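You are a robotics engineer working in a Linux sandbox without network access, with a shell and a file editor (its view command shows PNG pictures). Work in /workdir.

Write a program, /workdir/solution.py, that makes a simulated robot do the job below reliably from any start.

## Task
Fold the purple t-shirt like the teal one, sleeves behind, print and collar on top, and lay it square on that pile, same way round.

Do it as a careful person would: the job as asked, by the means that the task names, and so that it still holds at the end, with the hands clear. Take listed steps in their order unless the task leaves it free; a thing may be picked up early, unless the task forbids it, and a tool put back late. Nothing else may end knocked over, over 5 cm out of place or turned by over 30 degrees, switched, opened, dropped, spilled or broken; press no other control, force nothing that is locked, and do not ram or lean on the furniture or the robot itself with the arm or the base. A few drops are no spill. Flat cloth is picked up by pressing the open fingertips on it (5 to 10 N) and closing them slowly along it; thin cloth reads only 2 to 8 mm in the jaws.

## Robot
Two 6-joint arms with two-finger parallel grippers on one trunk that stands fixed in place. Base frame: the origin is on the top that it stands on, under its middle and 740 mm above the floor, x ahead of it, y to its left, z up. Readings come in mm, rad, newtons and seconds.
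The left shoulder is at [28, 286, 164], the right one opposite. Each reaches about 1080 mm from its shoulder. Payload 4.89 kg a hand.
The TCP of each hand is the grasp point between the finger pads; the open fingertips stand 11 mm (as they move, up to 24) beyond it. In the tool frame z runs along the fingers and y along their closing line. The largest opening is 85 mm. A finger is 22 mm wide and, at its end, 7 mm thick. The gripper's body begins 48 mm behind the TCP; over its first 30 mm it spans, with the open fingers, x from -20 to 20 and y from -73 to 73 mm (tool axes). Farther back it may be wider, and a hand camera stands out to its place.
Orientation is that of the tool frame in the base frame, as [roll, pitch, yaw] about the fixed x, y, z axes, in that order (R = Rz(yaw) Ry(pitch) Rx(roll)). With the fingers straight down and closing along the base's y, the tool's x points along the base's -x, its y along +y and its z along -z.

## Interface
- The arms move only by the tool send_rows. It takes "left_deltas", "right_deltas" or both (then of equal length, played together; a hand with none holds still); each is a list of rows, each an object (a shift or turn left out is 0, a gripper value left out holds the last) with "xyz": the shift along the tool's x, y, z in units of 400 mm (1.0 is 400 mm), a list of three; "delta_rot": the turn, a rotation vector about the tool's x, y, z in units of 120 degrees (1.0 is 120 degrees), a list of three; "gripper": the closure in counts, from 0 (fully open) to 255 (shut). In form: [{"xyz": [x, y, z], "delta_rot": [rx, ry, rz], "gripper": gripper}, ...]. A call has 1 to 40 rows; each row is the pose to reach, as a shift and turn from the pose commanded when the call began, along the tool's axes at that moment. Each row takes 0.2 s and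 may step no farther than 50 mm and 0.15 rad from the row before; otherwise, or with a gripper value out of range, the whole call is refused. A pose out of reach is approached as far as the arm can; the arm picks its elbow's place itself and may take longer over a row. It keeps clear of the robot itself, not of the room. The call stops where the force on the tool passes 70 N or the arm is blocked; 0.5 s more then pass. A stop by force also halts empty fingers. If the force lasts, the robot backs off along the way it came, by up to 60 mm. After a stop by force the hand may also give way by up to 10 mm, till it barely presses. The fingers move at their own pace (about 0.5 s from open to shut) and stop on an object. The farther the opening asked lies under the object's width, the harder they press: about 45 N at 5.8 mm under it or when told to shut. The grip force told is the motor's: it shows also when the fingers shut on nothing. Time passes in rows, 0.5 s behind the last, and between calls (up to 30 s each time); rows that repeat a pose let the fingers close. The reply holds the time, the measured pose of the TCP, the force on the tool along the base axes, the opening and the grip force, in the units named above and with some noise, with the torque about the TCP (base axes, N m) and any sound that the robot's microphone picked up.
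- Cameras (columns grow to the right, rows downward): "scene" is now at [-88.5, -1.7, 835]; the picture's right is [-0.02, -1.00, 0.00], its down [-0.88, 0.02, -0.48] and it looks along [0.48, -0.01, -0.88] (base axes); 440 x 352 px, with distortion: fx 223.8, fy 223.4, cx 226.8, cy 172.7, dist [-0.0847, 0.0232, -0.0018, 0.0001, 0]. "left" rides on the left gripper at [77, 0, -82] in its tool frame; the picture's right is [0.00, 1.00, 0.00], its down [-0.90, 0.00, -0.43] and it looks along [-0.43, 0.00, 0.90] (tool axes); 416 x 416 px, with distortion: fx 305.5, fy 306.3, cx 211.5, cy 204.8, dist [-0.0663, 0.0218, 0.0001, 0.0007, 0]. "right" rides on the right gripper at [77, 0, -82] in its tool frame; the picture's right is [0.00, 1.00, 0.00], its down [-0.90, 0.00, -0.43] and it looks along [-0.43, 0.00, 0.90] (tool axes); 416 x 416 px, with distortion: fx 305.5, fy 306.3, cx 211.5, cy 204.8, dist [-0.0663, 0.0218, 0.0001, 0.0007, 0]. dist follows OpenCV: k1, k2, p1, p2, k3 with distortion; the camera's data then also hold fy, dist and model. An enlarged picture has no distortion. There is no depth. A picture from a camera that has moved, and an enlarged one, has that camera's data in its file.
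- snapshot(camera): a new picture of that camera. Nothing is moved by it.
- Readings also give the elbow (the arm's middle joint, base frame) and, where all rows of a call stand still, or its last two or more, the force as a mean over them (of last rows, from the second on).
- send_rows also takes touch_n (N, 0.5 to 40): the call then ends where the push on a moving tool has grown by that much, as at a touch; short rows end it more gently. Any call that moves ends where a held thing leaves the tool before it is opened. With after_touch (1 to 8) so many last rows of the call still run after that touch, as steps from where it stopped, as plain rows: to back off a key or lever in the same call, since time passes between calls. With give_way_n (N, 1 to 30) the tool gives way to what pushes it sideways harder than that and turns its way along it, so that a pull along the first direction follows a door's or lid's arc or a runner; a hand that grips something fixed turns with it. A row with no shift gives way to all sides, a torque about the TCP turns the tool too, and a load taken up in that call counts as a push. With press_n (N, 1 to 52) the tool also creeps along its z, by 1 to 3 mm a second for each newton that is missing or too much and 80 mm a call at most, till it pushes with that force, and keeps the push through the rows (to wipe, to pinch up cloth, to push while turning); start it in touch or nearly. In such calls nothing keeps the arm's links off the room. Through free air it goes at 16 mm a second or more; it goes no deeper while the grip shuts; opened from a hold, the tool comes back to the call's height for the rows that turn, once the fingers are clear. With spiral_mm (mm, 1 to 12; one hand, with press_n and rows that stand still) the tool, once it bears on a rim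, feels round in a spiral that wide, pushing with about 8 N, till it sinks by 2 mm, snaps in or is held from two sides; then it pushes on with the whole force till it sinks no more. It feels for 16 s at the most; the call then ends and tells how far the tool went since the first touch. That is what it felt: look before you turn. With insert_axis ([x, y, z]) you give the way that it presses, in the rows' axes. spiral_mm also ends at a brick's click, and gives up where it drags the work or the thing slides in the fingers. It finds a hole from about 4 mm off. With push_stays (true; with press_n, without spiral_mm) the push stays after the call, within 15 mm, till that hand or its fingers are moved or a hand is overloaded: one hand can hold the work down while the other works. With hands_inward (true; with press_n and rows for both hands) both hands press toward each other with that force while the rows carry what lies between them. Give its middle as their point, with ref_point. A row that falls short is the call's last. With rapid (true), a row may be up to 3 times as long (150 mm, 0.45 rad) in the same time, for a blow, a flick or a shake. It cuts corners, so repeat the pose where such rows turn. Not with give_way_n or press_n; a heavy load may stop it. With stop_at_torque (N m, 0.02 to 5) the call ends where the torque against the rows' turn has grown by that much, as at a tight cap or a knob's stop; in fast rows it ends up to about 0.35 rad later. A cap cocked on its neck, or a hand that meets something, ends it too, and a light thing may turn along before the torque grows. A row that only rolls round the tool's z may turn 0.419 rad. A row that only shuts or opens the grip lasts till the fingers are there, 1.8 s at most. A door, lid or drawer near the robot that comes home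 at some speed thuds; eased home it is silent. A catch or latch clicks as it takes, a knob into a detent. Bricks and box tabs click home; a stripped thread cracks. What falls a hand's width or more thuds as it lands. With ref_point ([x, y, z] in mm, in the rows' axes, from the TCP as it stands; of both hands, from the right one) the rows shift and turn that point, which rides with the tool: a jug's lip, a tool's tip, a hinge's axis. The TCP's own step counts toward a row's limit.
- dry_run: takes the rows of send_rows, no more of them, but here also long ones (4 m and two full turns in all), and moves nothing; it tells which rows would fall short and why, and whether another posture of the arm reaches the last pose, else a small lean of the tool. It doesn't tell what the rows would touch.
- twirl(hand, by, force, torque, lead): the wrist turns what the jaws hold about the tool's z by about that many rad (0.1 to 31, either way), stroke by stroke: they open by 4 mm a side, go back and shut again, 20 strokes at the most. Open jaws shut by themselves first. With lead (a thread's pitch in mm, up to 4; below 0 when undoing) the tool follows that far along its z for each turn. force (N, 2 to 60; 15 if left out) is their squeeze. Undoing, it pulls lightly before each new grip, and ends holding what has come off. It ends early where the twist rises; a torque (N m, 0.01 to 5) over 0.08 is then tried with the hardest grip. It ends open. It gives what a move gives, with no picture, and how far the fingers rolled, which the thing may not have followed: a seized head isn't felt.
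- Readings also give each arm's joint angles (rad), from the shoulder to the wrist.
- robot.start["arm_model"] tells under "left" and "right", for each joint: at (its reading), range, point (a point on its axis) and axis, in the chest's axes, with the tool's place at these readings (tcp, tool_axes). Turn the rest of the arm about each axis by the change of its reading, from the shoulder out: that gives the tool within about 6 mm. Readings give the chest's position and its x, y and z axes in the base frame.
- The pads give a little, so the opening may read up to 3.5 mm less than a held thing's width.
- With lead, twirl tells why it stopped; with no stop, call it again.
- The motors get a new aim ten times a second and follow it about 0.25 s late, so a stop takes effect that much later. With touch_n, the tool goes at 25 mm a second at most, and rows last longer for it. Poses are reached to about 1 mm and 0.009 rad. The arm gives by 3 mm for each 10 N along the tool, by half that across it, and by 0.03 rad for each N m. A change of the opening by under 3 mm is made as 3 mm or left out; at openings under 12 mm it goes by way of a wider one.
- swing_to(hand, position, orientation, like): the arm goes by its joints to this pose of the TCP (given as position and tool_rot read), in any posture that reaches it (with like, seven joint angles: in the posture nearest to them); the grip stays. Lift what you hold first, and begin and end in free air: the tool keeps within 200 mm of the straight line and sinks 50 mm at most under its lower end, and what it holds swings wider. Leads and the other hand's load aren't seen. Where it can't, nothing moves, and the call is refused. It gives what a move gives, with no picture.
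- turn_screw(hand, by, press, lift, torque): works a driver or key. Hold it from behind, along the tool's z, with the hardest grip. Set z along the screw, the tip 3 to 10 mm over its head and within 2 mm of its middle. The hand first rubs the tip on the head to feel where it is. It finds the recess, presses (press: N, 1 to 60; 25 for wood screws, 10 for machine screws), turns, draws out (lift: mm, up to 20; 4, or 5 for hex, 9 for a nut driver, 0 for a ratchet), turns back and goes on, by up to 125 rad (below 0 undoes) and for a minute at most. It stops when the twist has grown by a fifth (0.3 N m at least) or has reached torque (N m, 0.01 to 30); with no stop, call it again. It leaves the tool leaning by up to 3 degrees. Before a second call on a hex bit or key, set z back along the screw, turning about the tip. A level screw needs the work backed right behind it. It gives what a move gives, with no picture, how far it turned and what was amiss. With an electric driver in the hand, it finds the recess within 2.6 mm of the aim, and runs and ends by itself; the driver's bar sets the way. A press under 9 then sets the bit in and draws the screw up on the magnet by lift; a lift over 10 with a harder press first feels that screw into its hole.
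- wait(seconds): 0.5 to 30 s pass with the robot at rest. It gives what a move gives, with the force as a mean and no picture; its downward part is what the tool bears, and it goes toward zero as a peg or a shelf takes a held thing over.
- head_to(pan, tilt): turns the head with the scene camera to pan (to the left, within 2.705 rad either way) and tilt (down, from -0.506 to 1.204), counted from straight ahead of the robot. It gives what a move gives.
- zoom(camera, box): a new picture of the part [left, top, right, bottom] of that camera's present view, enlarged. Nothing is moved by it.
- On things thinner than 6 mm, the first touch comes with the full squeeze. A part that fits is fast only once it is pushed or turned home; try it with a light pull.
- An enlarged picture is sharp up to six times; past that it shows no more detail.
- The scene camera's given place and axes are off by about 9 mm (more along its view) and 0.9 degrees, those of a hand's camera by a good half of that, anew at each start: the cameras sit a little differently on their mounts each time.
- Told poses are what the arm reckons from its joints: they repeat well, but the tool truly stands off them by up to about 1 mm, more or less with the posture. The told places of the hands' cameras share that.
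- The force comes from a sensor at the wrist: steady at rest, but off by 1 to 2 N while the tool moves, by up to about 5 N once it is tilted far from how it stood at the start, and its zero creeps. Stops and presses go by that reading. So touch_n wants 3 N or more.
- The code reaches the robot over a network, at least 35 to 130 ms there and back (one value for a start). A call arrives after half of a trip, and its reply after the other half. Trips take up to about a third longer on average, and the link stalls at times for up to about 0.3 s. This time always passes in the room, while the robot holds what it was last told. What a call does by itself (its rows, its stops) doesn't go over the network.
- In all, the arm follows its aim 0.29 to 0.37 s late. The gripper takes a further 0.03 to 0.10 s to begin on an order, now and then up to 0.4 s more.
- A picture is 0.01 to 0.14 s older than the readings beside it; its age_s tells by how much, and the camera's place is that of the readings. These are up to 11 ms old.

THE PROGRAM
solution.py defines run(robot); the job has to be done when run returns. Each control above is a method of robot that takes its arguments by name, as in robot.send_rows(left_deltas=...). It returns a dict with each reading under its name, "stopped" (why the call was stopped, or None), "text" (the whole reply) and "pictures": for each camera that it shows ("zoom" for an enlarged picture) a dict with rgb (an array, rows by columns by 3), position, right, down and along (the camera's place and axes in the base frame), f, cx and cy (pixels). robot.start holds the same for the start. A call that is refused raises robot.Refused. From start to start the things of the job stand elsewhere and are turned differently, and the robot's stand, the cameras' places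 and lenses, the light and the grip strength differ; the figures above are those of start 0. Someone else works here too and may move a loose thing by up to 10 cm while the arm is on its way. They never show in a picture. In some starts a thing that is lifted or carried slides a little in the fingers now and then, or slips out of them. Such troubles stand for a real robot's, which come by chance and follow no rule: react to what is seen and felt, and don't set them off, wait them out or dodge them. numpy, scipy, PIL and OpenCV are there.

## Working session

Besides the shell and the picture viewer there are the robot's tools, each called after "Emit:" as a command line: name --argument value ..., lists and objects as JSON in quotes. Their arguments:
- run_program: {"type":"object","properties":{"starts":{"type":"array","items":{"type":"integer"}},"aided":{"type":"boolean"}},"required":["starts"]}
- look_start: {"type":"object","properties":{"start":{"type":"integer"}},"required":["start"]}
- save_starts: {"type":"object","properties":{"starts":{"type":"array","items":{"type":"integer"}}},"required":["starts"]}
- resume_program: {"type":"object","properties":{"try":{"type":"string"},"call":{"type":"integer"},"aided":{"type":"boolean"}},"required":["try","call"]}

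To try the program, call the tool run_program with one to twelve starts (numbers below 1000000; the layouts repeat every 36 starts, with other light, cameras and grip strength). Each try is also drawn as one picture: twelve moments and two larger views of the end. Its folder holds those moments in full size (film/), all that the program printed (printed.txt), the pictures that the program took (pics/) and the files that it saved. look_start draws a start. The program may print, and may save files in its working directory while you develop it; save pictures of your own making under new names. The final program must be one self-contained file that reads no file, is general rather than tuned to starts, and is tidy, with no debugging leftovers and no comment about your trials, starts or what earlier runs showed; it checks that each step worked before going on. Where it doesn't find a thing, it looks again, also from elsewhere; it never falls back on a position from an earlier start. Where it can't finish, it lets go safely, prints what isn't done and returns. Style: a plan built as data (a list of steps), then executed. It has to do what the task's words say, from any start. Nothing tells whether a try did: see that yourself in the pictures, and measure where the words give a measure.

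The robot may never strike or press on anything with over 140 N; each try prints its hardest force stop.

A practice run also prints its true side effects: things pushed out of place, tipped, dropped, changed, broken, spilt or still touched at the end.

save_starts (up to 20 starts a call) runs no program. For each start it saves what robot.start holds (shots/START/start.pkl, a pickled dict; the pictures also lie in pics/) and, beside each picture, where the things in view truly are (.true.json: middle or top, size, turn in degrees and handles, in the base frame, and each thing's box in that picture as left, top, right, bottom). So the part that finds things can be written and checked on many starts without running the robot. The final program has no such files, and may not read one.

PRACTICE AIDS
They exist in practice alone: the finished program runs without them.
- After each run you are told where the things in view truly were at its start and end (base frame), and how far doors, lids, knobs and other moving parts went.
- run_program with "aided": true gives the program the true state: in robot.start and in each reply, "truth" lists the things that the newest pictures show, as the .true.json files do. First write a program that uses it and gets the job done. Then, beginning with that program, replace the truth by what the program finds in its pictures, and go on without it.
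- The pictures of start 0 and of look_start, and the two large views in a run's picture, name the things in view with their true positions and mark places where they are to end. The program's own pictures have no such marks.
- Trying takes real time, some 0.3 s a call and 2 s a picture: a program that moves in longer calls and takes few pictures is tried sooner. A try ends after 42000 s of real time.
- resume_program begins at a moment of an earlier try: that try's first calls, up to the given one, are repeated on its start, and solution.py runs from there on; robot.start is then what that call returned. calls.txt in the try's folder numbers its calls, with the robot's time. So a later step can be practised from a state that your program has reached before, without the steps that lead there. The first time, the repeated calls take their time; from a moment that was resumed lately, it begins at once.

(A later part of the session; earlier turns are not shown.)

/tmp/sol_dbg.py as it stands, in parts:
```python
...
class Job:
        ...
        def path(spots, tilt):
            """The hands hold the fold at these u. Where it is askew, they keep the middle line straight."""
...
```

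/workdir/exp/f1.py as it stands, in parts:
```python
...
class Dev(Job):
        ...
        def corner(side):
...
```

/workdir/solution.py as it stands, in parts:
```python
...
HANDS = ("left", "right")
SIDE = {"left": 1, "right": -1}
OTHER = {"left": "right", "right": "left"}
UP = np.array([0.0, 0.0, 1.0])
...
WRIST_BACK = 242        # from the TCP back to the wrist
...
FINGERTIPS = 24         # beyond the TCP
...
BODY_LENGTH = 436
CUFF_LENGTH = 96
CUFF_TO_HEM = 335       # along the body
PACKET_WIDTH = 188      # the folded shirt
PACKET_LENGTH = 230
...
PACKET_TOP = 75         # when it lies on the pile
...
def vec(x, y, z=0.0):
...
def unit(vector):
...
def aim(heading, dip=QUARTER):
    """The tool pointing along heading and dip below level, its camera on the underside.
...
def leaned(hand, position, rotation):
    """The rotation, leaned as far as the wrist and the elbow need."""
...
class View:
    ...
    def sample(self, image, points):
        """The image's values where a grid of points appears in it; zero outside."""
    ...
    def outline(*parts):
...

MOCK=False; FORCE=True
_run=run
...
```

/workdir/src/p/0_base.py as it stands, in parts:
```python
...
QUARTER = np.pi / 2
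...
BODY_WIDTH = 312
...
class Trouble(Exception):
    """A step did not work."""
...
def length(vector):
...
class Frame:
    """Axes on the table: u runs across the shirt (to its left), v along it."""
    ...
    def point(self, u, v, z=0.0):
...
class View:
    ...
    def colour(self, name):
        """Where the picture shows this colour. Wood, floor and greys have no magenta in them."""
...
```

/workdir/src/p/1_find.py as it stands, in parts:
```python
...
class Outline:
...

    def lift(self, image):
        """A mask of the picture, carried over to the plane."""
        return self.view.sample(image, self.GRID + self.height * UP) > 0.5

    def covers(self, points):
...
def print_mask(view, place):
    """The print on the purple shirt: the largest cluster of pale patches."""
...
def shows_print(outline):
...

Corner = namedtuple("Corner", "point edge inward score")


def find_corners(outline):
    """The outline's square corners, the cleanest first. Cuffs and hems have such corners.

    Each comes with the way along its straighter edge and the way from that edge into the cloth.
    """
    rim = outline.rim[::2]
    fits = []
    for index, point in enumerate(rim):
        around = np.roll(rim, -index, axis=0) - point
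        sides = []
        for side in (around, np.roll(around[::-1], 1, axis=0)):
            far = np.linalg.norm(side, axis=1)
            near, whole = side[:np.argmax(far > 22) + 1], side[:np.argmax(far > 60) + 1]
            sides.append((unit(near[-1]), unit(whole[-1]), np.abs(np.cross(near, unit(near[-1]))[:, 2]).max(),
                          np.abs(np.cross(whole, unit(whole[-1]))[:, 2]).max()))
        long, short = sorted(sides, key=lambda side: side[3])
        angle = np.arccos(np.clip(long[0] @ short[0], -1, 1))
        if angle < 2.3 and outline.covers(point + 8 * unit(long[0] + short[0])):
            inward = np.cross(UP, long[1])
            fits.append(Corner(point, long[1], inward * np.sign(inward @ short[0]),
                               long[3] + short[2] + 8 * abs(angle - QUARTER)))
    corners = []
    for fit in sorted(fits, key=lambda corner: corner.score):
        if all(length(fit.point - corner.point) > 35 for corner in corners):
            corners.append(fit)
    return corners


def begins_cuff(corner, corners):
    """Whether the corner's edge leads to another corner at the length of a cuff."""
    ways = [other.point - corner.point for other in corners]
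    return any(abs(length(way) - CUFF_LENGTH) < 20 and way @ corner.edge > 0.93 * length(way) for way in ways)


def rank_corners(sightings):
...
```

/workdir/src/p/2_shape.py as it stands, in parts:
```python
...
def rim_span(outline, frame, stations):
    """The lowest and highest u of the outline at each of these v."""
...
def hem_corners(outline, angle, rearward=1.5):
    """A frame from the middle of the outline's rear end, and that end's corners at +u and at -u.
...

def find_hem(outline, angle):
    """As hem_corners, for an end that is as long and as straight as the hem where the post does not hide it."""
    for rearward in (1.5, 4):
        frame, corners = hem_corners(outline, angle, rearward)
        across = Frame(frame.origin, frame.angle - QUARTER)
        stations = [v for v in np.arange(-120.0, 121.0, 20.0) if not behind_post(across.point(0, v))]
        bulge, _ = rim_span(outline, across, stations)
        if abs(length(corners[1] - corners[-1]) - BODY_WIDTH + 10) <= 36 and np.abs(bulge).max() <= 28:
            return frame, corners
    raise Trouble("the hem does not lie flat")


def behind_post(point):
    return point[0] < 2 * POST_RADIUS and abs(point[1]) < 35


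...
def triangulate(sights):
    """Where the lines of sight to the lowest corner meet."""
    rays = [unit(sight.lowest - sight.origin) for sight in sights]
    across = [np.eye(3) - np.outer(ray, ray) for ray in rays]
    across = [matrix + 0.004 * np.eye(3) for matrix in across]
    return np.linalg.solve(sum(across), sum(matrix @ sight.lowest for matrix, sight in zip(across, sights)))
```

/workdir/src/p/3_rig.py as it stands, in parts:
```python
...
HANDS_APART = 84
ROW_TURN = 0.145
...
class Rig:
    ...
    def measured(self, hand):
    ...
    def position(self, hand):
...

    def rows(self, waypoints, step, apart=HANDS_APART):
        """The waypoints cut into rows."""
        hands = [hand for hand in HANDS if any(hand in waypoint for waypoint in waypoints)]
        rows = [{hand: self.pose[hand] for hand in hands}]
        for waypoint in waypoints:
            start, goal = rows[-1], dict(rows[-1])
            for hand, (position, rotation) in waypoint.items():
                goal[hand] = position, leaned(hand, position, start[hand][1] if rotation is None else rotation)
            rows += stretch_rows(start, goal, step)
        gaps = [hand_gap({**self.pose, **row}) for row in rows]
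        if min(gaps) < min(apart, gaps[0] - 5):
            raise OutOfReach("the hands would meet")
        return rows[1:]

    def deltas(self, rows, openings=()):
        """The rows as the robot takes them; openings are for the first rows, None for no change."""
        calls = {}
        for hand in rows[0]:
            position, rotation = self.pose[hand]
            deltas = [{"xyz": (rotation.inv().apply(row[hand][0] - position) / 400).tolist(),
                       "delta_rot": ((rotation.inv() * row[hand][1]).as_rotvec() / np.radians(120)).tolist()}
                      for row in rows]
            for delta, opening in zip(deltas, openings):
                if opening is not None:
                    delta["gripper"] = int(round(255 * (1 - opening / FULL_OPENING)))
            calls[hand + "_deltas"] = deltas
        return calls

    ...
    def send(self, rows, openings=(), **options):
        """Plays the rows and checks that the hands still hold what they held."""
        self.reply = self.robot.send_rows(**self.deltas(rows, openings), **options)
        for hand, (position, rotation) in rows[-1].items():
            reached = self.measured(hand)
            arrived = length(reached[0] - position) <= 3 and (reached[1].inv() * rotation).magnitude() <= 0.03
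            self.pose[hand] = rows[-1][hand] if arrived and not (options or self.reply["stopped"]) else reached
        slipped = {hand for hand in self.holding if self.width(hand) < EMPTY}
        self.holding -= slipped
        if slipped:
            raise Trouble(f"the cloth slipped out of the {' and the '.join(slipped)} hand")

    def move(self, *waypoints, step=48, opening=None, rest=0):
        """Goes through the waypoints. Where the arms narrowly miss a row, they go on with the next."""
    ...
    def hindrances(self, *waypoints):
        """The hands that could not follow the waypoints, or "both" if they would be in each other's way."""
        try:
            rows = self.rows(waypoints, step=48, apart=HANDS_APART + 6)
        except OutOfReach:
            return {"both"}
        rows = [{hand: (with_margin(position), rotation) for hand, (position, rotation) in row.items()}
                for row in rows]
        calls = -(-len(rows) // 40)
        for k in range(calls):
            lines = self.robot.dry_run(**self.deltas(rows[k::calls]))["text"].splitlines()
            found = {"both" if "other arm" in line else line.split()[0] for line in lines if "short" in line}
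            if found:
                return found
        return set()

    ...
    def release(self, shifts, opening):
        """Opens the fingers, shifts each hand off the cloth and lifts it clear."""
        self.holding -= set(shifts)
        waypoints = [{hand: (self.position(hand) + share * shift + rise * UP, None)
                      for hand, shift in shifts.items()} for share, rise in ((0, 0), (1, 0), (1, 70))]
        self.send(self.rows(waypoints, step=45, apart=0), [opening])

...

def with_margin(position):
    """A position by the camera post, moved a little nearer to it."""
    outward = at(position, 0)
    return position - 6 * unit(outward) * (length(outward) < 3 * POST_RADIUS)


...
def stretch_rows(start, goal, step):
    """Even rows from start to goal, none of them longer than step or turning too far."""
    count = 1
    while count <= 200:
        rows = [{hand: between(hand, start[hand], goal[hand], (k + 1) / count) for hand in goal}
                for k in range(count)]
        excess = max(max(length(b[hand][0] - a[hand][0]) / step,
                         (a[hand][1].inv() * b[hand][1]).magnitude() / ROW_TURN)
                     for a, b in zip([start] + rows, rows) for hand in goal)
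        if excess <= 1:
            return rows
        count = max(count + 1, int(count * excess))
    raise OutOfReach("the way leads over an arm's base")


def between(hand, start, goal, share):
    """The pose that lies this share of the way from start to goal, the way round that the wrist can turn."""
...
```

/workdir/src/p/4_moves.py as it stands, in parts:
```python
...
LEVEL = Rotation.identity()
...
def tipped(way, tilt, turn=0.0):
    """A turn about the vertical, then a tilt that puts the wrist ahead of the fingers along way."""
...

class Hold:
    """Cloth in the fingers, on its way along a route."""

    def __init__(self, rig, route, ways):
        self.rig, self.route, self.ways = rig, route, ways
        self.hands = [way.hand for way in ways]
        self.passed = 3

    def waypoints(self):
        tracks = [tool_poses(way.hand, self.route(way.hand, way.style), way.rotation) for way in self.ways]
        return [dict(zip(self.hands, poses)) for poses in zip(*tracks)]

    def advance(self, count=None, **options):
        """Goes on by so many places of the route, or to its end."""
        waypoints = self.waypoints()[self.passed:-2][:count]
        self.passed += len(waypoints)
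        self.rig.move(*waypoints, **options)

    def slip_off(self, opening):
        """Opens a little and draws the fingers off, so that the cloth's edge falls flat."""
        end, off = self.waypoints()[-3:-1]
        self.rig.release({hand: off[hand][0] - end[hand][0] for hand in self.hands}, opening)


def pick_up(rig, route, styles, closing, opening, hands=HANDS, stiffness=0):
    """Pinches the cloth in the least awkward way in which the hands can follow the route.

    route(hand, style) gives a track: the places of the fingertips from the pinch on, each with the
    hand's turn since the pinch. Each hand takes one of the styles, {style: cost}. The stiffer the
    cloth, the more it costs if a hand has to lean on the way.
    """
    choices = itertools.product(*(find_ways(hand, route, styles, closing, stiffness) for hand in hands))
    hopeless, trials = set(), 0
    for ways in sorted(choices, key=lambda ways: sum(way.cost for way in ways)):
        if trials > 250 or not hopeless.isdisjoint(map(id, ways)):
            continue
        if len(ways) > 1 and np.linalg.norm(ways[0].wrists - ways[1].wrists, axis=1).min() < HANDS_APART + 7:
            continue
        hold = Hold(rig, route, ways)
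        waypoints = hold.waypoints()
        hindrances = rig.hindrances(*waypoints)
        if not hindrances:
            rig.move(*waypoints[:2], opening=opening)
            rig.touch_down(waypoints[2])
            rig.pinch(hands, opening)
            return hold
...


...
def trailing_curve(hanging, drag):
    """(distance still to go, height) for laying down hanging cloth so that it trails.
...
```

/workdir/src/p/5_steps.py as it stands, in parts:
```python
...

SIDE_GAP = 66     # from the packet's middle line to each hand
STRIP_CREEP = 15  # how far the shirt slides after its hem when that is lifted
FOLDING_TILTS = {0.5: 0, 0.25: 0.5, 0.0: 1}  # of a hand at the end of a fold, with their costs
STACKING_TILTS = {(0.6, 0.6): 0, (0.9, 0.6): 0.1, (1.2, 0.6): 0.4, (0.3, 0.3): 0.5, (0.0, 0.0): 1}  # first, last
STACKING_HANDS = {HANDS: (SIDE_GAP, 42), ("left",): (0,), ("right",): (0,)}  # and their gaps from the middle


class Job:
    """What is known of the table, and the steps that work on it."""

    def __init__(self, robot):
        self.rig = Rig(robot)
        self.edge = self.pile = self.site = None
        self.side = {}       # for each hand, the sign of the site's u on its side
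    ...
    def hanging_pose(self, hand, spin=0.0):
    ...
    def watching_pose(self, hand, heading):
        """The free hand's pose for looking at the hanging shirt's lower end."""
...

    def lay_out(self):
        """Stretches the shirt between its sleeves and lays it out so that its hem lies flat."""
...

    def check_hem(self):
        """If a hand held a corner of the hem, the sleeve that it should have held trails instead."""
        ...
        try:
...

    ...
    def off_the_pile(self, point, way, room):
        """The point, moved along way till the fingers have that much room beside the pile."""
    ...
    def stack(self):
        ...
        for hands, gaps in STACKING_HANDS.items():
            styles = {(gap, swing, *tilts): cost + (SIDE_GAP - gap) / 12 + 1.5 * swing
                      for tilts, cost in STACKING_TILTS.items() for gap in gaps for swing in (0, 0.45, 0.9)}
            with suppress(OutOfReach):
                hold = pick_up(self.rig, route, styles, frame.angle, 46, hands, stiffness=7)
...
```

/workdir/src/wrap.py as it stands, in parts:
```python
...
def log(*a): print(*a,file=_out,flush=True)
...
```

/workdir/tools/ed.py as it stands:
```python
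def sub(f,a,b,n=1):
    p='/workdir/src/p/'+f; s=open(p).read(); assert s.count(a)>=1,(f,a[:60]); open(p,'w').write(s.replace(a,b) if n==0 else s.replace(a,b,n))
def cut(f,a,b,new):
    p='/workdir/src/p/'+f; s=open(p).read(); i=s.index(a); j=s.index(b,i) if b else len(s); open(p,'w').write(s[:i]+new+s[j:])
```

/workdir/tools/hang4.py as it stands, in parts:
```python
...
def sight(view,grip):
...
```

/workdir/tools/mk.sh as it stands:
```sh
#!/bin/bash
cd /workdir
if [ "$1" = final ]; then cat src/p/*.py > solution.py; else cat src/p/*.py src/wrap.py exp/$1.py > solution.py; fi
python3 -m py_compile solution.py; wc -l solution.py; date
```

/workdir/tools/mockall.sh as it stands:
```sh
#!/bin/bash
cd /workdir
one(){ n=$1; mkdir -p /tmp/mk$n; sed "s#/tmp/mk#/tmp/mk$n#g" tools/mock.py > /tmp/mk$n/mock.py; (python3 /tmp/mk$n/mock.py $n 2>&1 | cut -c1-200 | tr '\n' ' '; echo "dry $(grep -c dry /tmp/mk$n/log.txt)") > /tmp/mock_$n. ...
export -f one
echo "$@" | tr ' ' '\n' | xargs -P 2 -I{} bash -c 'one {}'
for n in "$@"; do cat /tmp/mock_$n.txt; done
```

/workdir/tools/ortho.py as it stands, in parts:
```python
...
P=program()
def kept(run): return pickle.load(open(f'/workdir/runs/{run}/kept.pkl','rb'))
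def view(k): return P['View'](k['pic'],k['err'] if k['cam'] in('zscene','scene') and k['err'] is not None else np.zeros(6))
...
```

```bash
cd /workdir; python3 - <<'E'
import sys; sys.path.insert(0,'/workdir/tools')
from ortho import *
import glob,os
for d in sorted(glob.glob('/workdir/runs/029_start1[34][07]')+glob.glob('/workdir/runs/029_start123')+glob.glob('/workdir/runs/029_start115')):
    name=d.split('/')[-1]; K=kept(name); ang=0
    for i,k in enumerate(K):
        if k['tag']=='check_hem' and (i+1==len(K) or K[i+1]['tag']!='check_hem' or K[i+1]['t']!=k['t']):
            v=view(k); o=P['Outline'](v,v.colour('purple'),5,'s'); lie=np.pi if K[i-2]['tag']=='take_sleeves' else ang; s=''
            for r in (1.5,4):
              try:
                f,c=P['hem_corners'](o,lie,r); a=P['Frame'](f.origin,f.angle-np.pi/2); b,_=P['rim_span'](o,a,np.arange(-120,121,20.)); lo,hi=P['rim_span'](o,f,[15.]); w=np.linalg.norm(c[1]-c[-1])
                C=np.array(k['truth']['own_corners'][:2]); s+=f" | w {w:.0f} bulge {np.abs(b).max():.0f} flare {hi[0]-lo[0]-w:.0f} err {max(np.linalg.norm((C-q)[:,:2],axis=1).min() for q in c.values()):.0f}"
              except P['Trouble']: s+=' | -'
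            print(name,round(k['t']),s)
E
```

```text
029_start115 100  | w 275 bulge 11 flare 26 err 19 | w 271 bulge 10 flare 30 err 23
029_start115 128  | w 227 bulge 7 flare 24 err 20 | w 212 bulge 9 flare 36 err 22
029_start115 222  | w 322 bulge 46 flare 15 err 217 | w 223 bulge 15 flare 26 err 198
029_start115 285  | w 294 bulge 10 flare 14 err 11 | w 289 bulge 9 flare 19 err 14
029_start123 57  | w 300 bulge 12 flare 9 err 4 | w 300 bulge 12 flare 9 err 4
029_start123 81  | w 299 bulge 18 flare 12 err 9 | w 288 bulge 20 flare 24 err 10
029_start123 111  | w 291 bulge 17 flare 17 err 12 | w 272 bulge 19 flare 36 err 19
029_start123 336  | w 394 bulge 91 flare 42 err 323 | -
029_start123 431  | w 317 bulge 42 flare 11 err 218 | w 214 bulge 12 flare 39 err 195
029_start123 550  | w 302 bulge 23 flare 9 err 7 | w 242 bulge 9 flare 66 err 63
029_start137 59  | w 302 bulge 12 flare 3 err 7 | w 296 bulge 11 flare 9 err 11
029_start137 84  | w 291 bulge 30 flare 20 err 14 | w 264 bulge 34 flare 43 err 21
029_start137 183  | w 416 bulge 32 flare 18 err 311 | w 306 bulge 14 flare 36 err 311
029_start137 277  | w 366 bulge 35 flare 15 err 345 | w 275 bulge 14 flare 75 err 324
029_start137 487  | w 300 bulge 11 flare 14 err 9 | w 300 bulge 11 flare 14 err 9
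029_start140 60  | w 364 bulge 35 flare 23 err 74 | w 297 bulge 13 flare 13 err 6
029_start140 117  | w 420 bulge 51 flare 12 err 288 | w 268 bulge 11 flare 59 err 286
029_start140 228  | w 335 bulge 35 flare 18 err 316 | w 329 bulge 37 flare 24 err 316
029_start140 287  | w 399 bulge 64 flare 37 err 319 | w 280 bulge 30 flare 47 err 319
029_start140 378  | w 390 bulge 9 flare 32 err 287 | w 384 bulge 10 flare 36 err 287
029_start140 501  | w 383 bulge 30 flare 33 err 286 | w 324 bulge 20 flare 77 err 234
029_start140 600  | w 393 bulge 27 flare 32 err 240 | w 387 bulge 25 flare 36 err 240
029_start140 699  | w 404 bulge 34 flare 30 err 264 | w 323 bulge 15 flare 89 err 224
```

```bash
cd /workdir; cat > /tmp/e.py <<'E'
import sys; sys.path.insert(0,'/workdir/tools')
from ed import *
cut('2_shape.py','def find_hem','def behind_post','''def find_hem(outline, angle):
    """As hem_corners, for an end that is as long, as straight and as square as the hem."""
    for rearward in (1.5, 4):
        frame, corners = hem_corners(outline, angle, rearward)
        width = length(corners[1] - corners[-1])
        across = Frame(frame.origin, frame.angle - QUARTER)
        stations = [v for v in np.arange(-120.0, 121.0, 20.0) if not behind_post(across.point(0, v))]
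        bulge = np.abs(rim_span(outline, across, stations)[0]).max()
        flare = np.ptp(rim_span(outline, frame, [15.0])) - width
        if abs(width - BODY_WIDTH + 10) <= 36 and bulge <= 28 and flare <= 33:
            return frame, corners
    raise Trouble("the hem does not lie flat")


''')
E
python3 /tmp/e.py; python3 - <<'E'
import sys; sys.path.insert(0,'/workdir/tools')
from ortho import *
import glob,os
old={}; exec(''.join(open(f).read() for f in sorted(glob.glob('/workdir/src/p_old8/*.py'))),old); n=0
for d in sorted(glob.glob('/workdir/runs/02[3-9]_start*')):
    if not os.path.exists(d+'/kept.pkl'): continue
    name=d.split('/')[-1]; K=kept(name)
    try: ang=float([l for l in open(d+'/log.txt') if l.startswith('site')][0].split()[-1])
    except Exception: continue
    for i,k in enumerate(K):
        if k['tag']=='check_hem' and (i+1==len(K) or K[i+1]['tag']!='check_hem' or K[i+1]['t']!=k['t']):
            v=view(k); o=P['Outline'](v,v.colour('purple'),5,'s'); lie=(np.pi if abs(ang)<1 else 0) if K[i-2]['tag']=='take_sleeves' else ang; r=[]; n+=1
            for Q in (old,P):
                try: f,c=Q['find_hem'](o,lie); C=np.array(k['truth']['own_corners'][:2]); r.append(round(max(np.linalg.norm((C-q)[:,:2],axis=1).min() for q in c.values())))
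                except Q['Trouble'] as e: r.append(None)
            if r[0]!=r[1]: print(name,round(k['t']),r)
print(n)
E
```

```text
029_start137 84 [None, 14]
029_start140 60 [None, 6]
104
```

```bash
cd /workdir; tools/mk.sh h3 >/dev/null; sed -i 's/FORCE=True/FORCE=False/' solution.py; tools/mockall.sh 0 2 15 18 32; for n in 0 2 15 18 32; do sed -E 's/real [0-9]+//' /tmp/mk$n/log.txt > /tmp/before_$n.txt; done; awk 'length>108{print FILENAME":"FNR": "$0}' src/p/*.py; cat src/p/*.py > /tmp/all.py; python3 - <<'E'
import ast,re,collections
s=open('/tmp/all.py').read(); t=ast.parse(s)
names=set()
for n in ast.walk(t):
    if isinstance(n,(ast.FunctionDef,ast.ClassDef)): names.add(n.name)
    if isinstance(n,ast.Name) and isinstance(n.ctx,ast.Store): names.add(n.id)
    if isinstance(n,ast.Attribute) and isinstance(n.ctx,ast.Store): names.add(n.attr)
    if isinstance(n,ast.alias): names.add(n.asname or n.name)
print([n for n in names if len(re.findall(r'\b'+n+r'\b',s))<2])
for f in ast.walk(t):
    if isinstance(f,ast.FunctionDef):
        st={n.id for n in ast.walk(f) if isinstance(n,ast.Name) and isinstance(n.ctx,ast.Store)}|{a.arg for a in f.args.args}; ld={n.id for n in ast.walk(f) if isinstance(n,ast.Name) and isinstance(n.ctx,ast.Load)}
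        if st-ld-{'_'}: print(f.name,st-ld-{'_'})
E
```

```text
The purple t-shirt lies folded on the pile. 0 t 130 dry 1
The purple t-shirt lies folded on the pile. 2 t 134 dry 1
The purple t-shirt lies folded on the pile. 15 t 135 dry 0
The purple t-shirt lies folded on the pile. 18 t 131 dry 0
The purple t-shirt lies folded on the pile. 32 t 135 dry 0
src/p/1_find.py:114:             sides.append((unit(near[-1]), unit(whole[-1]), np.abs(np.cross(near, unit(near[-1]))[:, 2]).max(),
src/p/1_find.py:132:     return any(abs(length(way) - CUFF_LENGTH) < 20 and way @ corner.edge > 0.93 * length(way) for way in ways)
src/p/1_find.py:136:     """The first sighting's corners, the cleanest in all sightings first. A raised one shifts between them."""
src/p/1_find.py:139:         same = [other for corners in sightings for other in corners if length(other.point - corner.point) < 17]
src/p/2_shape.py:76:         return side * (BODY_WIDTH / 2 - 13), v[on_table & (side * u > BODY_WIDTH / 2 - 30)].max(initial=225) - 20
src/p/2_shape.py:98:     misses = np.array([u.max(), -u.min(), v.max(), -v.min()]) - np.repeat([PACKET_WIDTH, PACKET_LENGTH], 2) / 2
src/p/2_shape.py:104:     design = outline.view.sample(print_mask(outline.view, outline.middle), outline.GRID + PACKET_TOP * UP) > 0.5
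src/p/3_rig.py:39:                 goal[hand] = position, leaned(hand, position, start[hand][1] if rotation is None else rotation)
src/p/3_rig.py:52:                        "delta_rot": ((rotation.inv() * row[hand][1]).as_rotvec() / np.radians(120)).tolist()}
src/p/3_rig.py:68:             arrived = length(reached[0] - position) <= 3 and (reached[1].inv() * rotation).magnitude() <= 0.03
src/p/3_rig.py:69:             self.pose[hand] = rows[-1][hand] if arrived and not (options or self.reply["stopped"]) else reached
src/p/3_rig.py:107:             found = {"both" if "other arm" in line else line.split()[0] for line in lines if "short" in line}
src/p/3_rig.py:163:     left, right = (poses[hand][0] + np.linspace(FINGERTIPS, -WRIST_BACK, 8)[:, None] * poses[hand][1].apply(UP)
src/p/3_rig.py:184:     """The pose that lies this share of the way from start to goal, the way round that the wrist can turn."""
src/p/4_moves.py:93:         if len(ways) > 1 and np.linalg.norm(ways[0].wrists - ways[1].wrists, axis=1).min() < HANDS_APART + 7:
src/p/5_steps.py:7: STACKING_TILTS = {(0.6, 0.6): 0, (0.9, 0.6): 0.1, (1.2, 0.6): 0.4, (0.3, 0.3): 0.5, (0.0, 0.0): 1}  # first, last
src/p/5_steps.py:8: STACKING_HANDS = {HANDS: (SIDE_GAP, 42), ("left",): (0,), ("right",): (0,)}  # and their gaps from the middle
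src/p/5_steps.py:112:         """The corners of the lying shirt, seen from the head and twice from the holder, the likeliest cuff first."""
src/p/5_steps.py:157:         """Spins the hanging shirt and gives the free hand's sights of it, from its side round to the front."""
src/p/5_steps.py:162:             rig.move({holder: self.hanging_pose(holder, self.spin), taker: self.watching_pose(taker, heading)},
src/p/5_steps.py:168:         """Spins the hanging shirt till its print, or else the closed side of its folds, faces the free hand."""
src/p/5_steps.py:199:         """Takes the lowest corner under the print. If the shirt hangs by a sleeve, that is the other one."""
src/p/5_steps.py:218:         rotations = {holder: self.hanging_pose(holder, np.clip(self.spin, -2.1, 2.0))[1], taker: aim(-SIDE[taker] * QUARTER, 1.4)}
src/p/5_steps.py:229:             half = 0.45 * span * (self.side[taker] * frame.u * np.sin(share * QUARTER) - UP * np.cos(share * QUARTER))
src/p/5_steps.py:269:         curve += [(min(22 + ahead, room), 8 + height) for ahead, height in trailing_curve(BODY_LENGTH - 26, 60)]
src/p/5_steps.py:273:                 (site.point(self.side[hand] * gap / 2, v, z), tipped(-site.v, tilt * max(z - 170, 0) / 290, turn))
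src/p/5_steps.py:288:         """Sleeves that were drawn over the table's edge lie turned back, and laying them again won't help."""
src/p/5_steps.py:397:         flanks = [side * (side * u[np.abs(v - collar + 55) < 20]).max(initial=0) for side, (u, v) in rims.items()]
src/p/5_steps.py:404:         if abs(width - PACKET_WIDTH - 3) > 26 + 3 * self.tries or abs(depth - PACKET_LENGTH) > 40 or shows_print(outline):
src/p/5_steps.py:416:             track = [(frame.point(u, 11 + slope * u, 12), LEVEL), (frame.point(u, 50, 130 - slope * u), LEVEL),
['run']
```

```bash
cd /workdir; cp -r src/p src/p_old9; cat > /tmp/e.py <<'E'
import sys; sys.path.insert(0,'/workdir/tools')
from ed import *
# ---- 1_find
cut('1_find.py','Corner = namedtuple','def begins_cuff','''Corner = namedtuple("Corner", "point edge inward score")
Edge = namedtuple("Edge", "first_way way first_wobble wobble")


def follow_edge(offsets):
    """How the rim runs on from a point, over its first 22 mm and over 60."""
    distances = np.linalg.norm(offsets, axis=1)
    stretches = [offsets[:np.argmax(distances > reach) + 1] for reach in (22, 60)]
    ways = [unit(stretch[-1]) for stretch in stretches]
    wobbles = [np.abs(np.cross(stretch, way)[:, 2]).max() for stretch, way in zip(stretches, ways)]
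    return Edge(*ways, *wobbles)


def find_corners(outline):
    """The outline's square corners, the cleanest first. Cuffs and hems have such corners.

    Each comes with the way along its straighter edge and the way from that edge into the cloth.
    """
    rim = outline.rim[::2]
    fits = []
    for index, point in enumerate(rim):
        onward = np.roll(rim, -index, axis=0) - point
        edges = follow_edge(onward), follow_edge(np.roll(onward[::-1], 1, axis=0))
        long, short = sorted(edges, key=lambda edge: edge.wobble)
        angle = np.arccos(np.clip(long.first_way @ short.first_way, -1, 1))
        if angle < 2.3 and outline.covers(point + 8 * unit(long.first_way + short.first_way)):
            inward = np.cross(UP, long.way)
            fits.append(Corner(point, long.way, inward * np.sign(inward @ short.first_way),
                               long.wobble + short.first_wobble + 8 * abs(angle - QUARTER)))
    corners = []
    for fit in sorted(fits, key=lambda corner: corner.score):
        if all(length(fit.point - corner.point) > 35 for corner in corners):
            corners.append(fit)
    return corners


''')
sub('1_find.py','''    return any(abs(length(way) - CUFF_LENGTH) < 20 and way @ corner.edge > 0.93 * length(way) for way in ways)''',
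'''    return any(abs(length(way) - CUFF_LENGTH) < 20 and unit(way) @ corner.edge > 0.93 for way in ways)''')
sub('1_find.py','''"""The first sighting's corners, the cleanest in all sightings first. A raised one shifts between them."""''',
'''"""The first sighting's corners, the cleanest in all of them first. A raised one seems to shift."""''')
sub('1_find.py','''        same = [other for corners in sightings for other in corners if length(other.point - corner.point) < 17]''',
'''        same = [other for other in itertools.chain(*sightings) if length(other.point - corner.point) < 17]''')
sub('1_find.py','''    def lift(self, image):
        """A mask of the picture, carried over to the plane."""
        return self.view.sample(image, self.GRID + self.height * UP) > 0.5
''','''    def lift(self, image, height=None):
        """A mask of the picture, carried over to the plane or to another height."""
        return self.view.sample(image, self.GRID + (height or self.height) * UP) > 0.5
''')
# ---- 2_shape
sub('2_shape.py','''        return side * (BODY_WIDTH / 2 - 13), v[on_table & (side * u > BODY_WIDTH / 2 - 30)].max(initial=225) - 20
''','''        flank = on_table & (side * u > BODY_WIDTH / 2 - 30)
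        return side * (BODY_WIDTH / 2 - 13), v[flank].max(initial=225) - 20
''')
sub('2_shape.py','''    misses = np.array([u.max(), -u.min(), v.max(), -v.min()]) - np.repeat([PACKET_WIDTH, PACKET_LENGTH], 2) / 2
    if np.abs(misses).max() > 27 + 4 * leniency:
''','''    edges = np.array([(u.max(), v.max()), (-u.min(), -v.min())])
    if np.abs(edges - (PACKET_WIDTH / 2, PACKET_LENGTH / 2)).max() > 27 + 4 * leniency:
''')
sub('2_shape.py','''    design = outline.view.sample(print_mask(outline.view, outline.middle), outline.GRID + PACKET_TOP * UP) > 0.5
''','''    design = outline.lift(print_mask(outline.view, outline.middle), PACKET_TOP)
''')
sub('2_shape.py','''    return np.linalg.solve(sum(across), sum(matrix @ sight.lowest for matrix, sight in zip(across, sights)))
''','''    return np.linalg.solve(sum(across), sum(matrix @ sight.lowest for matrix, sight in zip(across, sights)))

''')
sub('2_shape.py','''    across = [np.eye(3) - np.outer(ray, ray) for ray in rays]
    across = [matrix + 0.004 * np.eye(3) for matrix in across]
''','''    across = [1.004 * np.eye(3) - np.outer(ray, ray) for ray in rays]
''')
# ---- 3_rig
sub('3_rig.py','''                goal[hand] = position, leaned(hand, position, start[hand][1] if rotation is None else rotation)
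''','''                wish = start[hand][1] if rotation is None else rotation
                goal[hand] = position, leaned(hand, position, wish)
''')
sub('3_rig.py','''            deltas = [{"xyz": (rotation.inv().apply(row[hand][0] - position) / 400).tolist(),
                       "delta_rot": ((rotation.inv() * row[hand][1]).as_rotvec() / np.radians(120)).tolist()}
                      for row in rows]
''','''            to_tool = rotation.inv()
            deltas = [{"xyz": (to_tool.apply(row[hand][0] - position) / 400).tolist(),
                       "delta_rot": ((to_tool * row[hand][1]).as_rotvec() / np.radians(120)).tolist()}
                      for row in rows]
''')
sub('3_rig.py','''        for hand, (position, rotation) in rows[-1].items():
            reached = self.measured(hand)
            arrived = length(reached[0] - position) <= 3 and (reached[1].inv() * rotation).magnitude() <= 0.03
            self.pose[hand] = rows[-1][hand] if arrived and not (options or self.reply["stopped"]) else reached
''','''        plain = not (options or self.reply["stopped"])
        for hand, wanted in rows[-1].items():
            reached = self.measured(hand)
            distance, angle = apart(reached, wanted)
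            self.pose[hand] = wanted if plain and distance <= 3 and angle <= 0.03 else reached
''')
sub('3_rig.py','''            found = {"both" if "other arm" in line else line.split()[0] for line in lines if "short" in line}
            if found:
                return found
''','''            faults = [line for line in lines if "short" in line]
            if faults:
                return {"both" if "other arm" in line else line.split()[0] for line in faults}
''')
sub('3_rig.py','''    left, right = (poses[hand][0] + np.linspace(FINGERTIPS, -WRIST_BACK, 8)[:, None] * poses[hand][1].apply(UP)
                   for hand in HANDS)
''','''    along = np.linspace(FINGERTIPS, -WRIST_BACK, 8)[:, None]
    left, right = (poses[hand][0] + along * poses[hand][1].apply(UP) for hand in HANDS)
''')
sub('3_rig.py','''        excess = max(max(length(b[hand][0] - a[hand][0]) / step,
                         (a[hand][1].inv() * b[hand][1]).magnitude() / ROW_TURN)
                     for a, b in zip([start] + rows, rows) for hand in goal)
''','''        steps = [apart(a[hand], b[hand]) for a, b in zip([start] + rows, rows) for hand in goal]
        excess = np.divide(steps, (step, ROW_TURN)).max()
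''')
sub('3_rig.py','''def with_margin(position):''','''def apart(pose, other):
    """The distance and the angle between two poses."""
    return length(pose[0] - other[0]), (pose[1].inv() * other[1]).magnitude()


def with_margin(position):''')
sub('3_rig.py','def rows(self, waypoints, step, apart=HANDS_APART):','def rows(self, waypoints, step, gap=HANDS_APART):')
sub('3_rig.py','if min(gaps) < min(apart, gaps[0] - 5):','if min(gaps) < min(gap, gaps[0] - 5):')
sub('3_rig.py','step=48, apart=HANDS_APART + 6','step=48, gap=HANDS_APART + 6')
sub('3_rig.py','step=45, apart=0','step=45, gap=0')
sub('3_rig.py','"""The pose that lies this share of the way from start to goal, the way round that the wrist can turn."""','"""The pose at this share of the way from start to goal, the way round that the wrist can turn."""')
# ---- 4_moves
sub('4_moves.py','''        if trials > 250 or not hopeless.isdisjoint(map(id, ways)):
            continue
        if len(ways) > 1 and np.linalg.norm(ways[0].wrists - ways[1].wrists, axis=1).min() < HANDS_APART + 7:
            continue
''','''        if trials > 250 or not hopeless.isdisjoint(map(id, ways)) or wrists_meet(ways):
            continue
''')
sub('4_moves.py','''class Hold:''','''def wrists_meet(ways):
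    return any(np.linalg.norm(one.wrists - other.wrists, axis=1).min() < HANDS_APART + 7
               for one, other in itertools.combinations(ways, 2))


class Hold:''')
# ---- 5_steps
cut('5_steps.py','SIDE_GAP = 66','class Job','''SIDE_GAP = 66     # from the packet's middle line to each hand
STRIP_CREEP = 15  # how far the shirt slides after its hem when that is lifted

# The choices that a hand has, with their costs: its tilt at the end of a fold, its first and last tilt
# over the pile, and how far it swings aside there.
FOLDING_TILTS = {0.5: 0, 0.25: 0.5, 0.0: 1}
STACKING_TILTS = {(0.6, 0.6): 0, (0.9, 0.6): 0.1, (1.2, 0.6): 0.4, (0.3, 0.3): 0.5, (0.0, 0.0): 1}
STACKING_SWINGS = {0.0: 0, 0.45: 0.675, 0.9: 1.35}
# The hands that may carry the packet, with their gaps from its middle line.
STACKING_HANDS = {HANDS: (SIDE_GAP, 42), ("left",): (0,), ("right",): (0,)}


''')
sub('5_steps.py','''            styles = {(gap, swing, *tilts): cost + (SIDE_GAP - gap) / 12 + 1.5 * swing
                      for tilts, cost in STACKING_TILTS.items() for gap in gaps for swing in (0, 0.45, 0.9)}
''','''            styles = {(gap, swing, *tilts): STACKING_TILTS[tilts] + (SIDE_GAP - gap) / 12 + STACKING_SWINGS[swing]
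                      for tilts, gap, swing in itertools.product(STACKING_TILTS, gaps, STACKING_SWINGS)}
'''.replace('STACKING_TILTS[tilts] + (SIDE_GAP - gap) / 12 + STACKING_SWINGS[swing]\n','\n                      STACKING_TILTS[tilts] + (SIDE_GAP - gap) / 12 + STACKING_SWINGS[swing]\n').replace(': \n',':\n'))
sub('5_steps.py','"""The corners of the lying shirt, seen from the head and twice from the holder, the likeliest cuff first."""','"""The lying shirt\'s corners, seen from the head and from a hand, the likeliest cuff first."""')
sub('5_steps.py','''        """Spins the hanging shirt and gives the free hand's sights of it, from its side round to the front."""''','''        """Spins the hanging shirt and gives the free hand's sights of it from three sides."""''')
sub('5_steps.py','''            rig.move({holder: self.hanging_pose(holder, self.spin), taker: self.watching_pose(taker, heading)},
                     opening=None, rest=1 if sights else 9)
''','''            poses = {holder: self.hanging_pose(holder, self.spin), taker: self.watching_pose(taker, heading)}
            rig.move(poses, rest=1 if sights else 9)
''')
sub('5_steps.py','"""Spins the hanging shirt till its print, or else the closed side of its folds, faces the free hand."""','"""Spins the shirt till its print, or else the closed side of its folds, faces the free hand."""')
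sub('5_steps.py','"""Takes the lowest corner under the print. If the shirt hangs by a sleeve, that is the other one."""','"""Takes the lowest corner under the print: the other sleeve, if the shirt hangs by one."""')
cut('5_steps.py','    def lay_out(self):','    def check_hem','''    def laying_frame(self):
        """Where the hem is to come down, clear of the pile: a frame from its middle, away from the collar."""
        away = self.site.v[0] > 0
        hem = vec(min(self.edge - 42, 470) if away else np.clip(self.edge - 320, 270, 330),
                  np.clip(self.site.point(0, 200)[1], -70, 70))
        to_pile = vec(0, np.sign(self.pile.frame.origin[1]))
        flank = BODY_WIDTH / 2 * to_pile - 80 * self.site.v
        return Frame(self.off_the_pile(hem + flank, -to_pile, 0) - flank, 0.0 if away else np.pi)

    def lay_out(self):
        """Stretches the shirt between its sleeves and lays it out so that its hem lies flat."""
        rig, holder, taker = self.rig, self.holder, OTHER[self.holder]
        frame = self.laying_frame()
        span = length(rig.position(holder) - rig.position(taker)) - 5
        nearest = 175 + max(abs(frame.origin[1]) - 70, 0)
        rotations = {holder: self.hanging_pose(holder, np.clip(self.spin, -2.1, 2.0))[1],
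                     taker: aim(-SIDE[taker] * QUARTER, 1.4)}
        laying = []
        for ahead, height in trailing_curve(CUFF_TO_HEM, 70):
            centre = frame.point(0, ahead - 290, FINGERTIPS + max(height, 55))
            centre[0] = max(centre[0], nearest)
            half = frame.u * (span if height > 120 else min(span, 390)) / 2
            laying.append({hand: (centre + self.side[hand] * half, rotations[hand]) for hand in HANDS})
        middle = (rig.position(holder) + rig.position(taker)) / 2
        start = (laying[0][holder][0] + laying[0][taker][0]) / 2
        levelling = []
        for share in (1 / 3, 2 / 3):
            way = self.side[taker] * frame.u * np.sin(share * QUARTER) - UP * np.cos(share * QUARTER)
            centre, half = middle + share * (start - middle), 0.45 * span * way
            turning = between(taker, rig.pose[taker], (centre + half, rotations[taker]), share)[1]
            levelling.append({holder: (centre - half, rotations[holder]), taker: (centre + half, turning)})
        rig.move(*levelling, laying[0], rest=3)
        rig.move(*laying[1:], step=40)
        rig.release(dict.fromkeys(HANDS, 20 * UP), 50)
        self.lie = frame.angle + np.pi

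''')
sub('5_steps.py','''        curve += [(min(22 + ahead, room), 8 + height) for ahead, height in trailing_curve(BODY_LENGTH - 26, 60)]

        def route(hand, tilt):
            return [(grips[hand], LEVEL)] + [
                (site.point(self.side[hand] * gap / 2, v, z), tipped(-site.v, tilt * max(z - 170, 0) / 290, turn))
                for v, z in curve]
''','''        curve += [(min(22 + ahead, room), 8 + height)
                  for ahead, height in trailing_curve(BODY_LENGTH - 26, 60)]

        def route(hand, tilt):
            u = self.side[hand] * gap / 2
            return [(grips[hand], LEVEL)] + [
                (site.point(u, v, z), tipped(-site.v, tilt * max(z - 170, 0) / 290, turn)) for v, z in curve]
''')
sub('5_steps.py','''"""Sleeves that were drawn over the table's edge lie turned back, and laying them again won't help."""''','''"""Sleeves that were drawn over the table's edge may lie turned back; they fold in all the same."""''')
sub('5_steps.py','''        flanks = [side * (side * u[np.abs(v - collar + 55) < 20]).max(initial=0) for side, (u, v) in rims.items()]
''','''        flanks = [side * (side * u[np.abs(v - collar + 55) < 20]).max(initial=0)
                  for side, (u, v) in rims.items()]
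''')
sub('5_steps.py','''        if abs(width - PACKET_WIDTH - 3) > 26 + 3 * self.tries or abs(depth - PACKET_LENGTH) > 40 or shows_print(outline):
            raise Trouble("the shirt is not folded to the size of the pile")
''','''        if abs(width - PACKET_WIDTH - 3) > 26 + 3 * self.tries or abs(depth - PACKET_LENGTH) > 40:
            raise Trouble("the shirt is not folded to the size of the pile")
        if shows_print(outline):
            raise Trouble("the print is not on the underside")
''')
sub('5_steps.py','''            track = [(frame.point(u, 11 + slope * u, 12), LEVEL), (frame.point(u, 50, 130 - slope * u), LEVEL),
                     (frame.point(u, 110, hanging + 115 - slope * u), LEVEL)]
''','''            lifting = (11 + slope * u, 12), (50, 130 - slope * u), (110, hanging + 115 - slope * u)
            track = [(frame.point(u, v, z), LEVEL) for v, z in lifting]
''')
E
python3 /tmp/e.py; awk 'length>110{print FILENAME":"FNR": "$0}' src/p/*.py; tools/mk.sh h3 >/dev/null; sed -i 's/FORCE=True/FORCE=False/' solution.py; tools/mockall.sh 0 2 15 18 32; for n in 0 2 15 18 32; do sed -E 's/real [0-9]+//' /tmp/mk$n/log.txt | diff - /tmp/before_$n.txt | grep -v WAYS | head -8; done
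```

```text
The purple t-shirt lies folded on the pile. 0 t 130 dry 1
The purple t-shirt lies folded on the pile. 2 t 134 dry 1
The purple t-shirt lies folded on the pile. 15 t 135 dry 0
The purple t-shirt lies folded on the pile. 18 t 131 dry 0
The purple t-shirt lies folded on the pile. 32 t 135 dry 0
57c57
---
56c56
---
```

```bash
cd /workdir; ls; ls src/p tools; cat tools/mk.sh; wc -l src/p/*.py
```

```text
__pycache__
exp
kept.pkl
log.txt
pics
runs
shots
solution.py
src
start0
tools
view
src/p:
0_base.py
1_find.py
2_shape.py
3_rig.py
4_moves.py
5_steps.py
6_plan.py

tools:
all.py
arm.py
bias.py
chk.py
crease.py
cuff.py
cuff2.py
cuffs.py
cyc.py
ed.py
ends.py
fin.py
flat.py
geo.py
grade.py
hang.py
hang2.py
hang3.py
hang4.py
hang5.py
kept.py
lay.py
mk.sh
mock.py
mockall.sh
neck.py
ortho.py
packs.py
pics.py
pk.py
seq.py
sheet.py
sites.py
spread.py
st.py
stages.py
strip.py
tuck.py
#!/bin/bash
cd /workdir
if [ "$1" = final ]; then cat src/p/*.py > solution.py; else cat src/p/*.py src/wrap.py exp/$1.py > solution.py; fi
python3 -m py_compile solution.py; wc -l solution.py; date
  261 src/p/0_base.py
  148 src/p/1_find.py
  142 src/p/2_shape.py
  198 src/p/3_rig.py
  160 src/p/4_moves.py
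  478 src/p/5_steps.py
   51 src/p/6_plan.py
 1438 total
```

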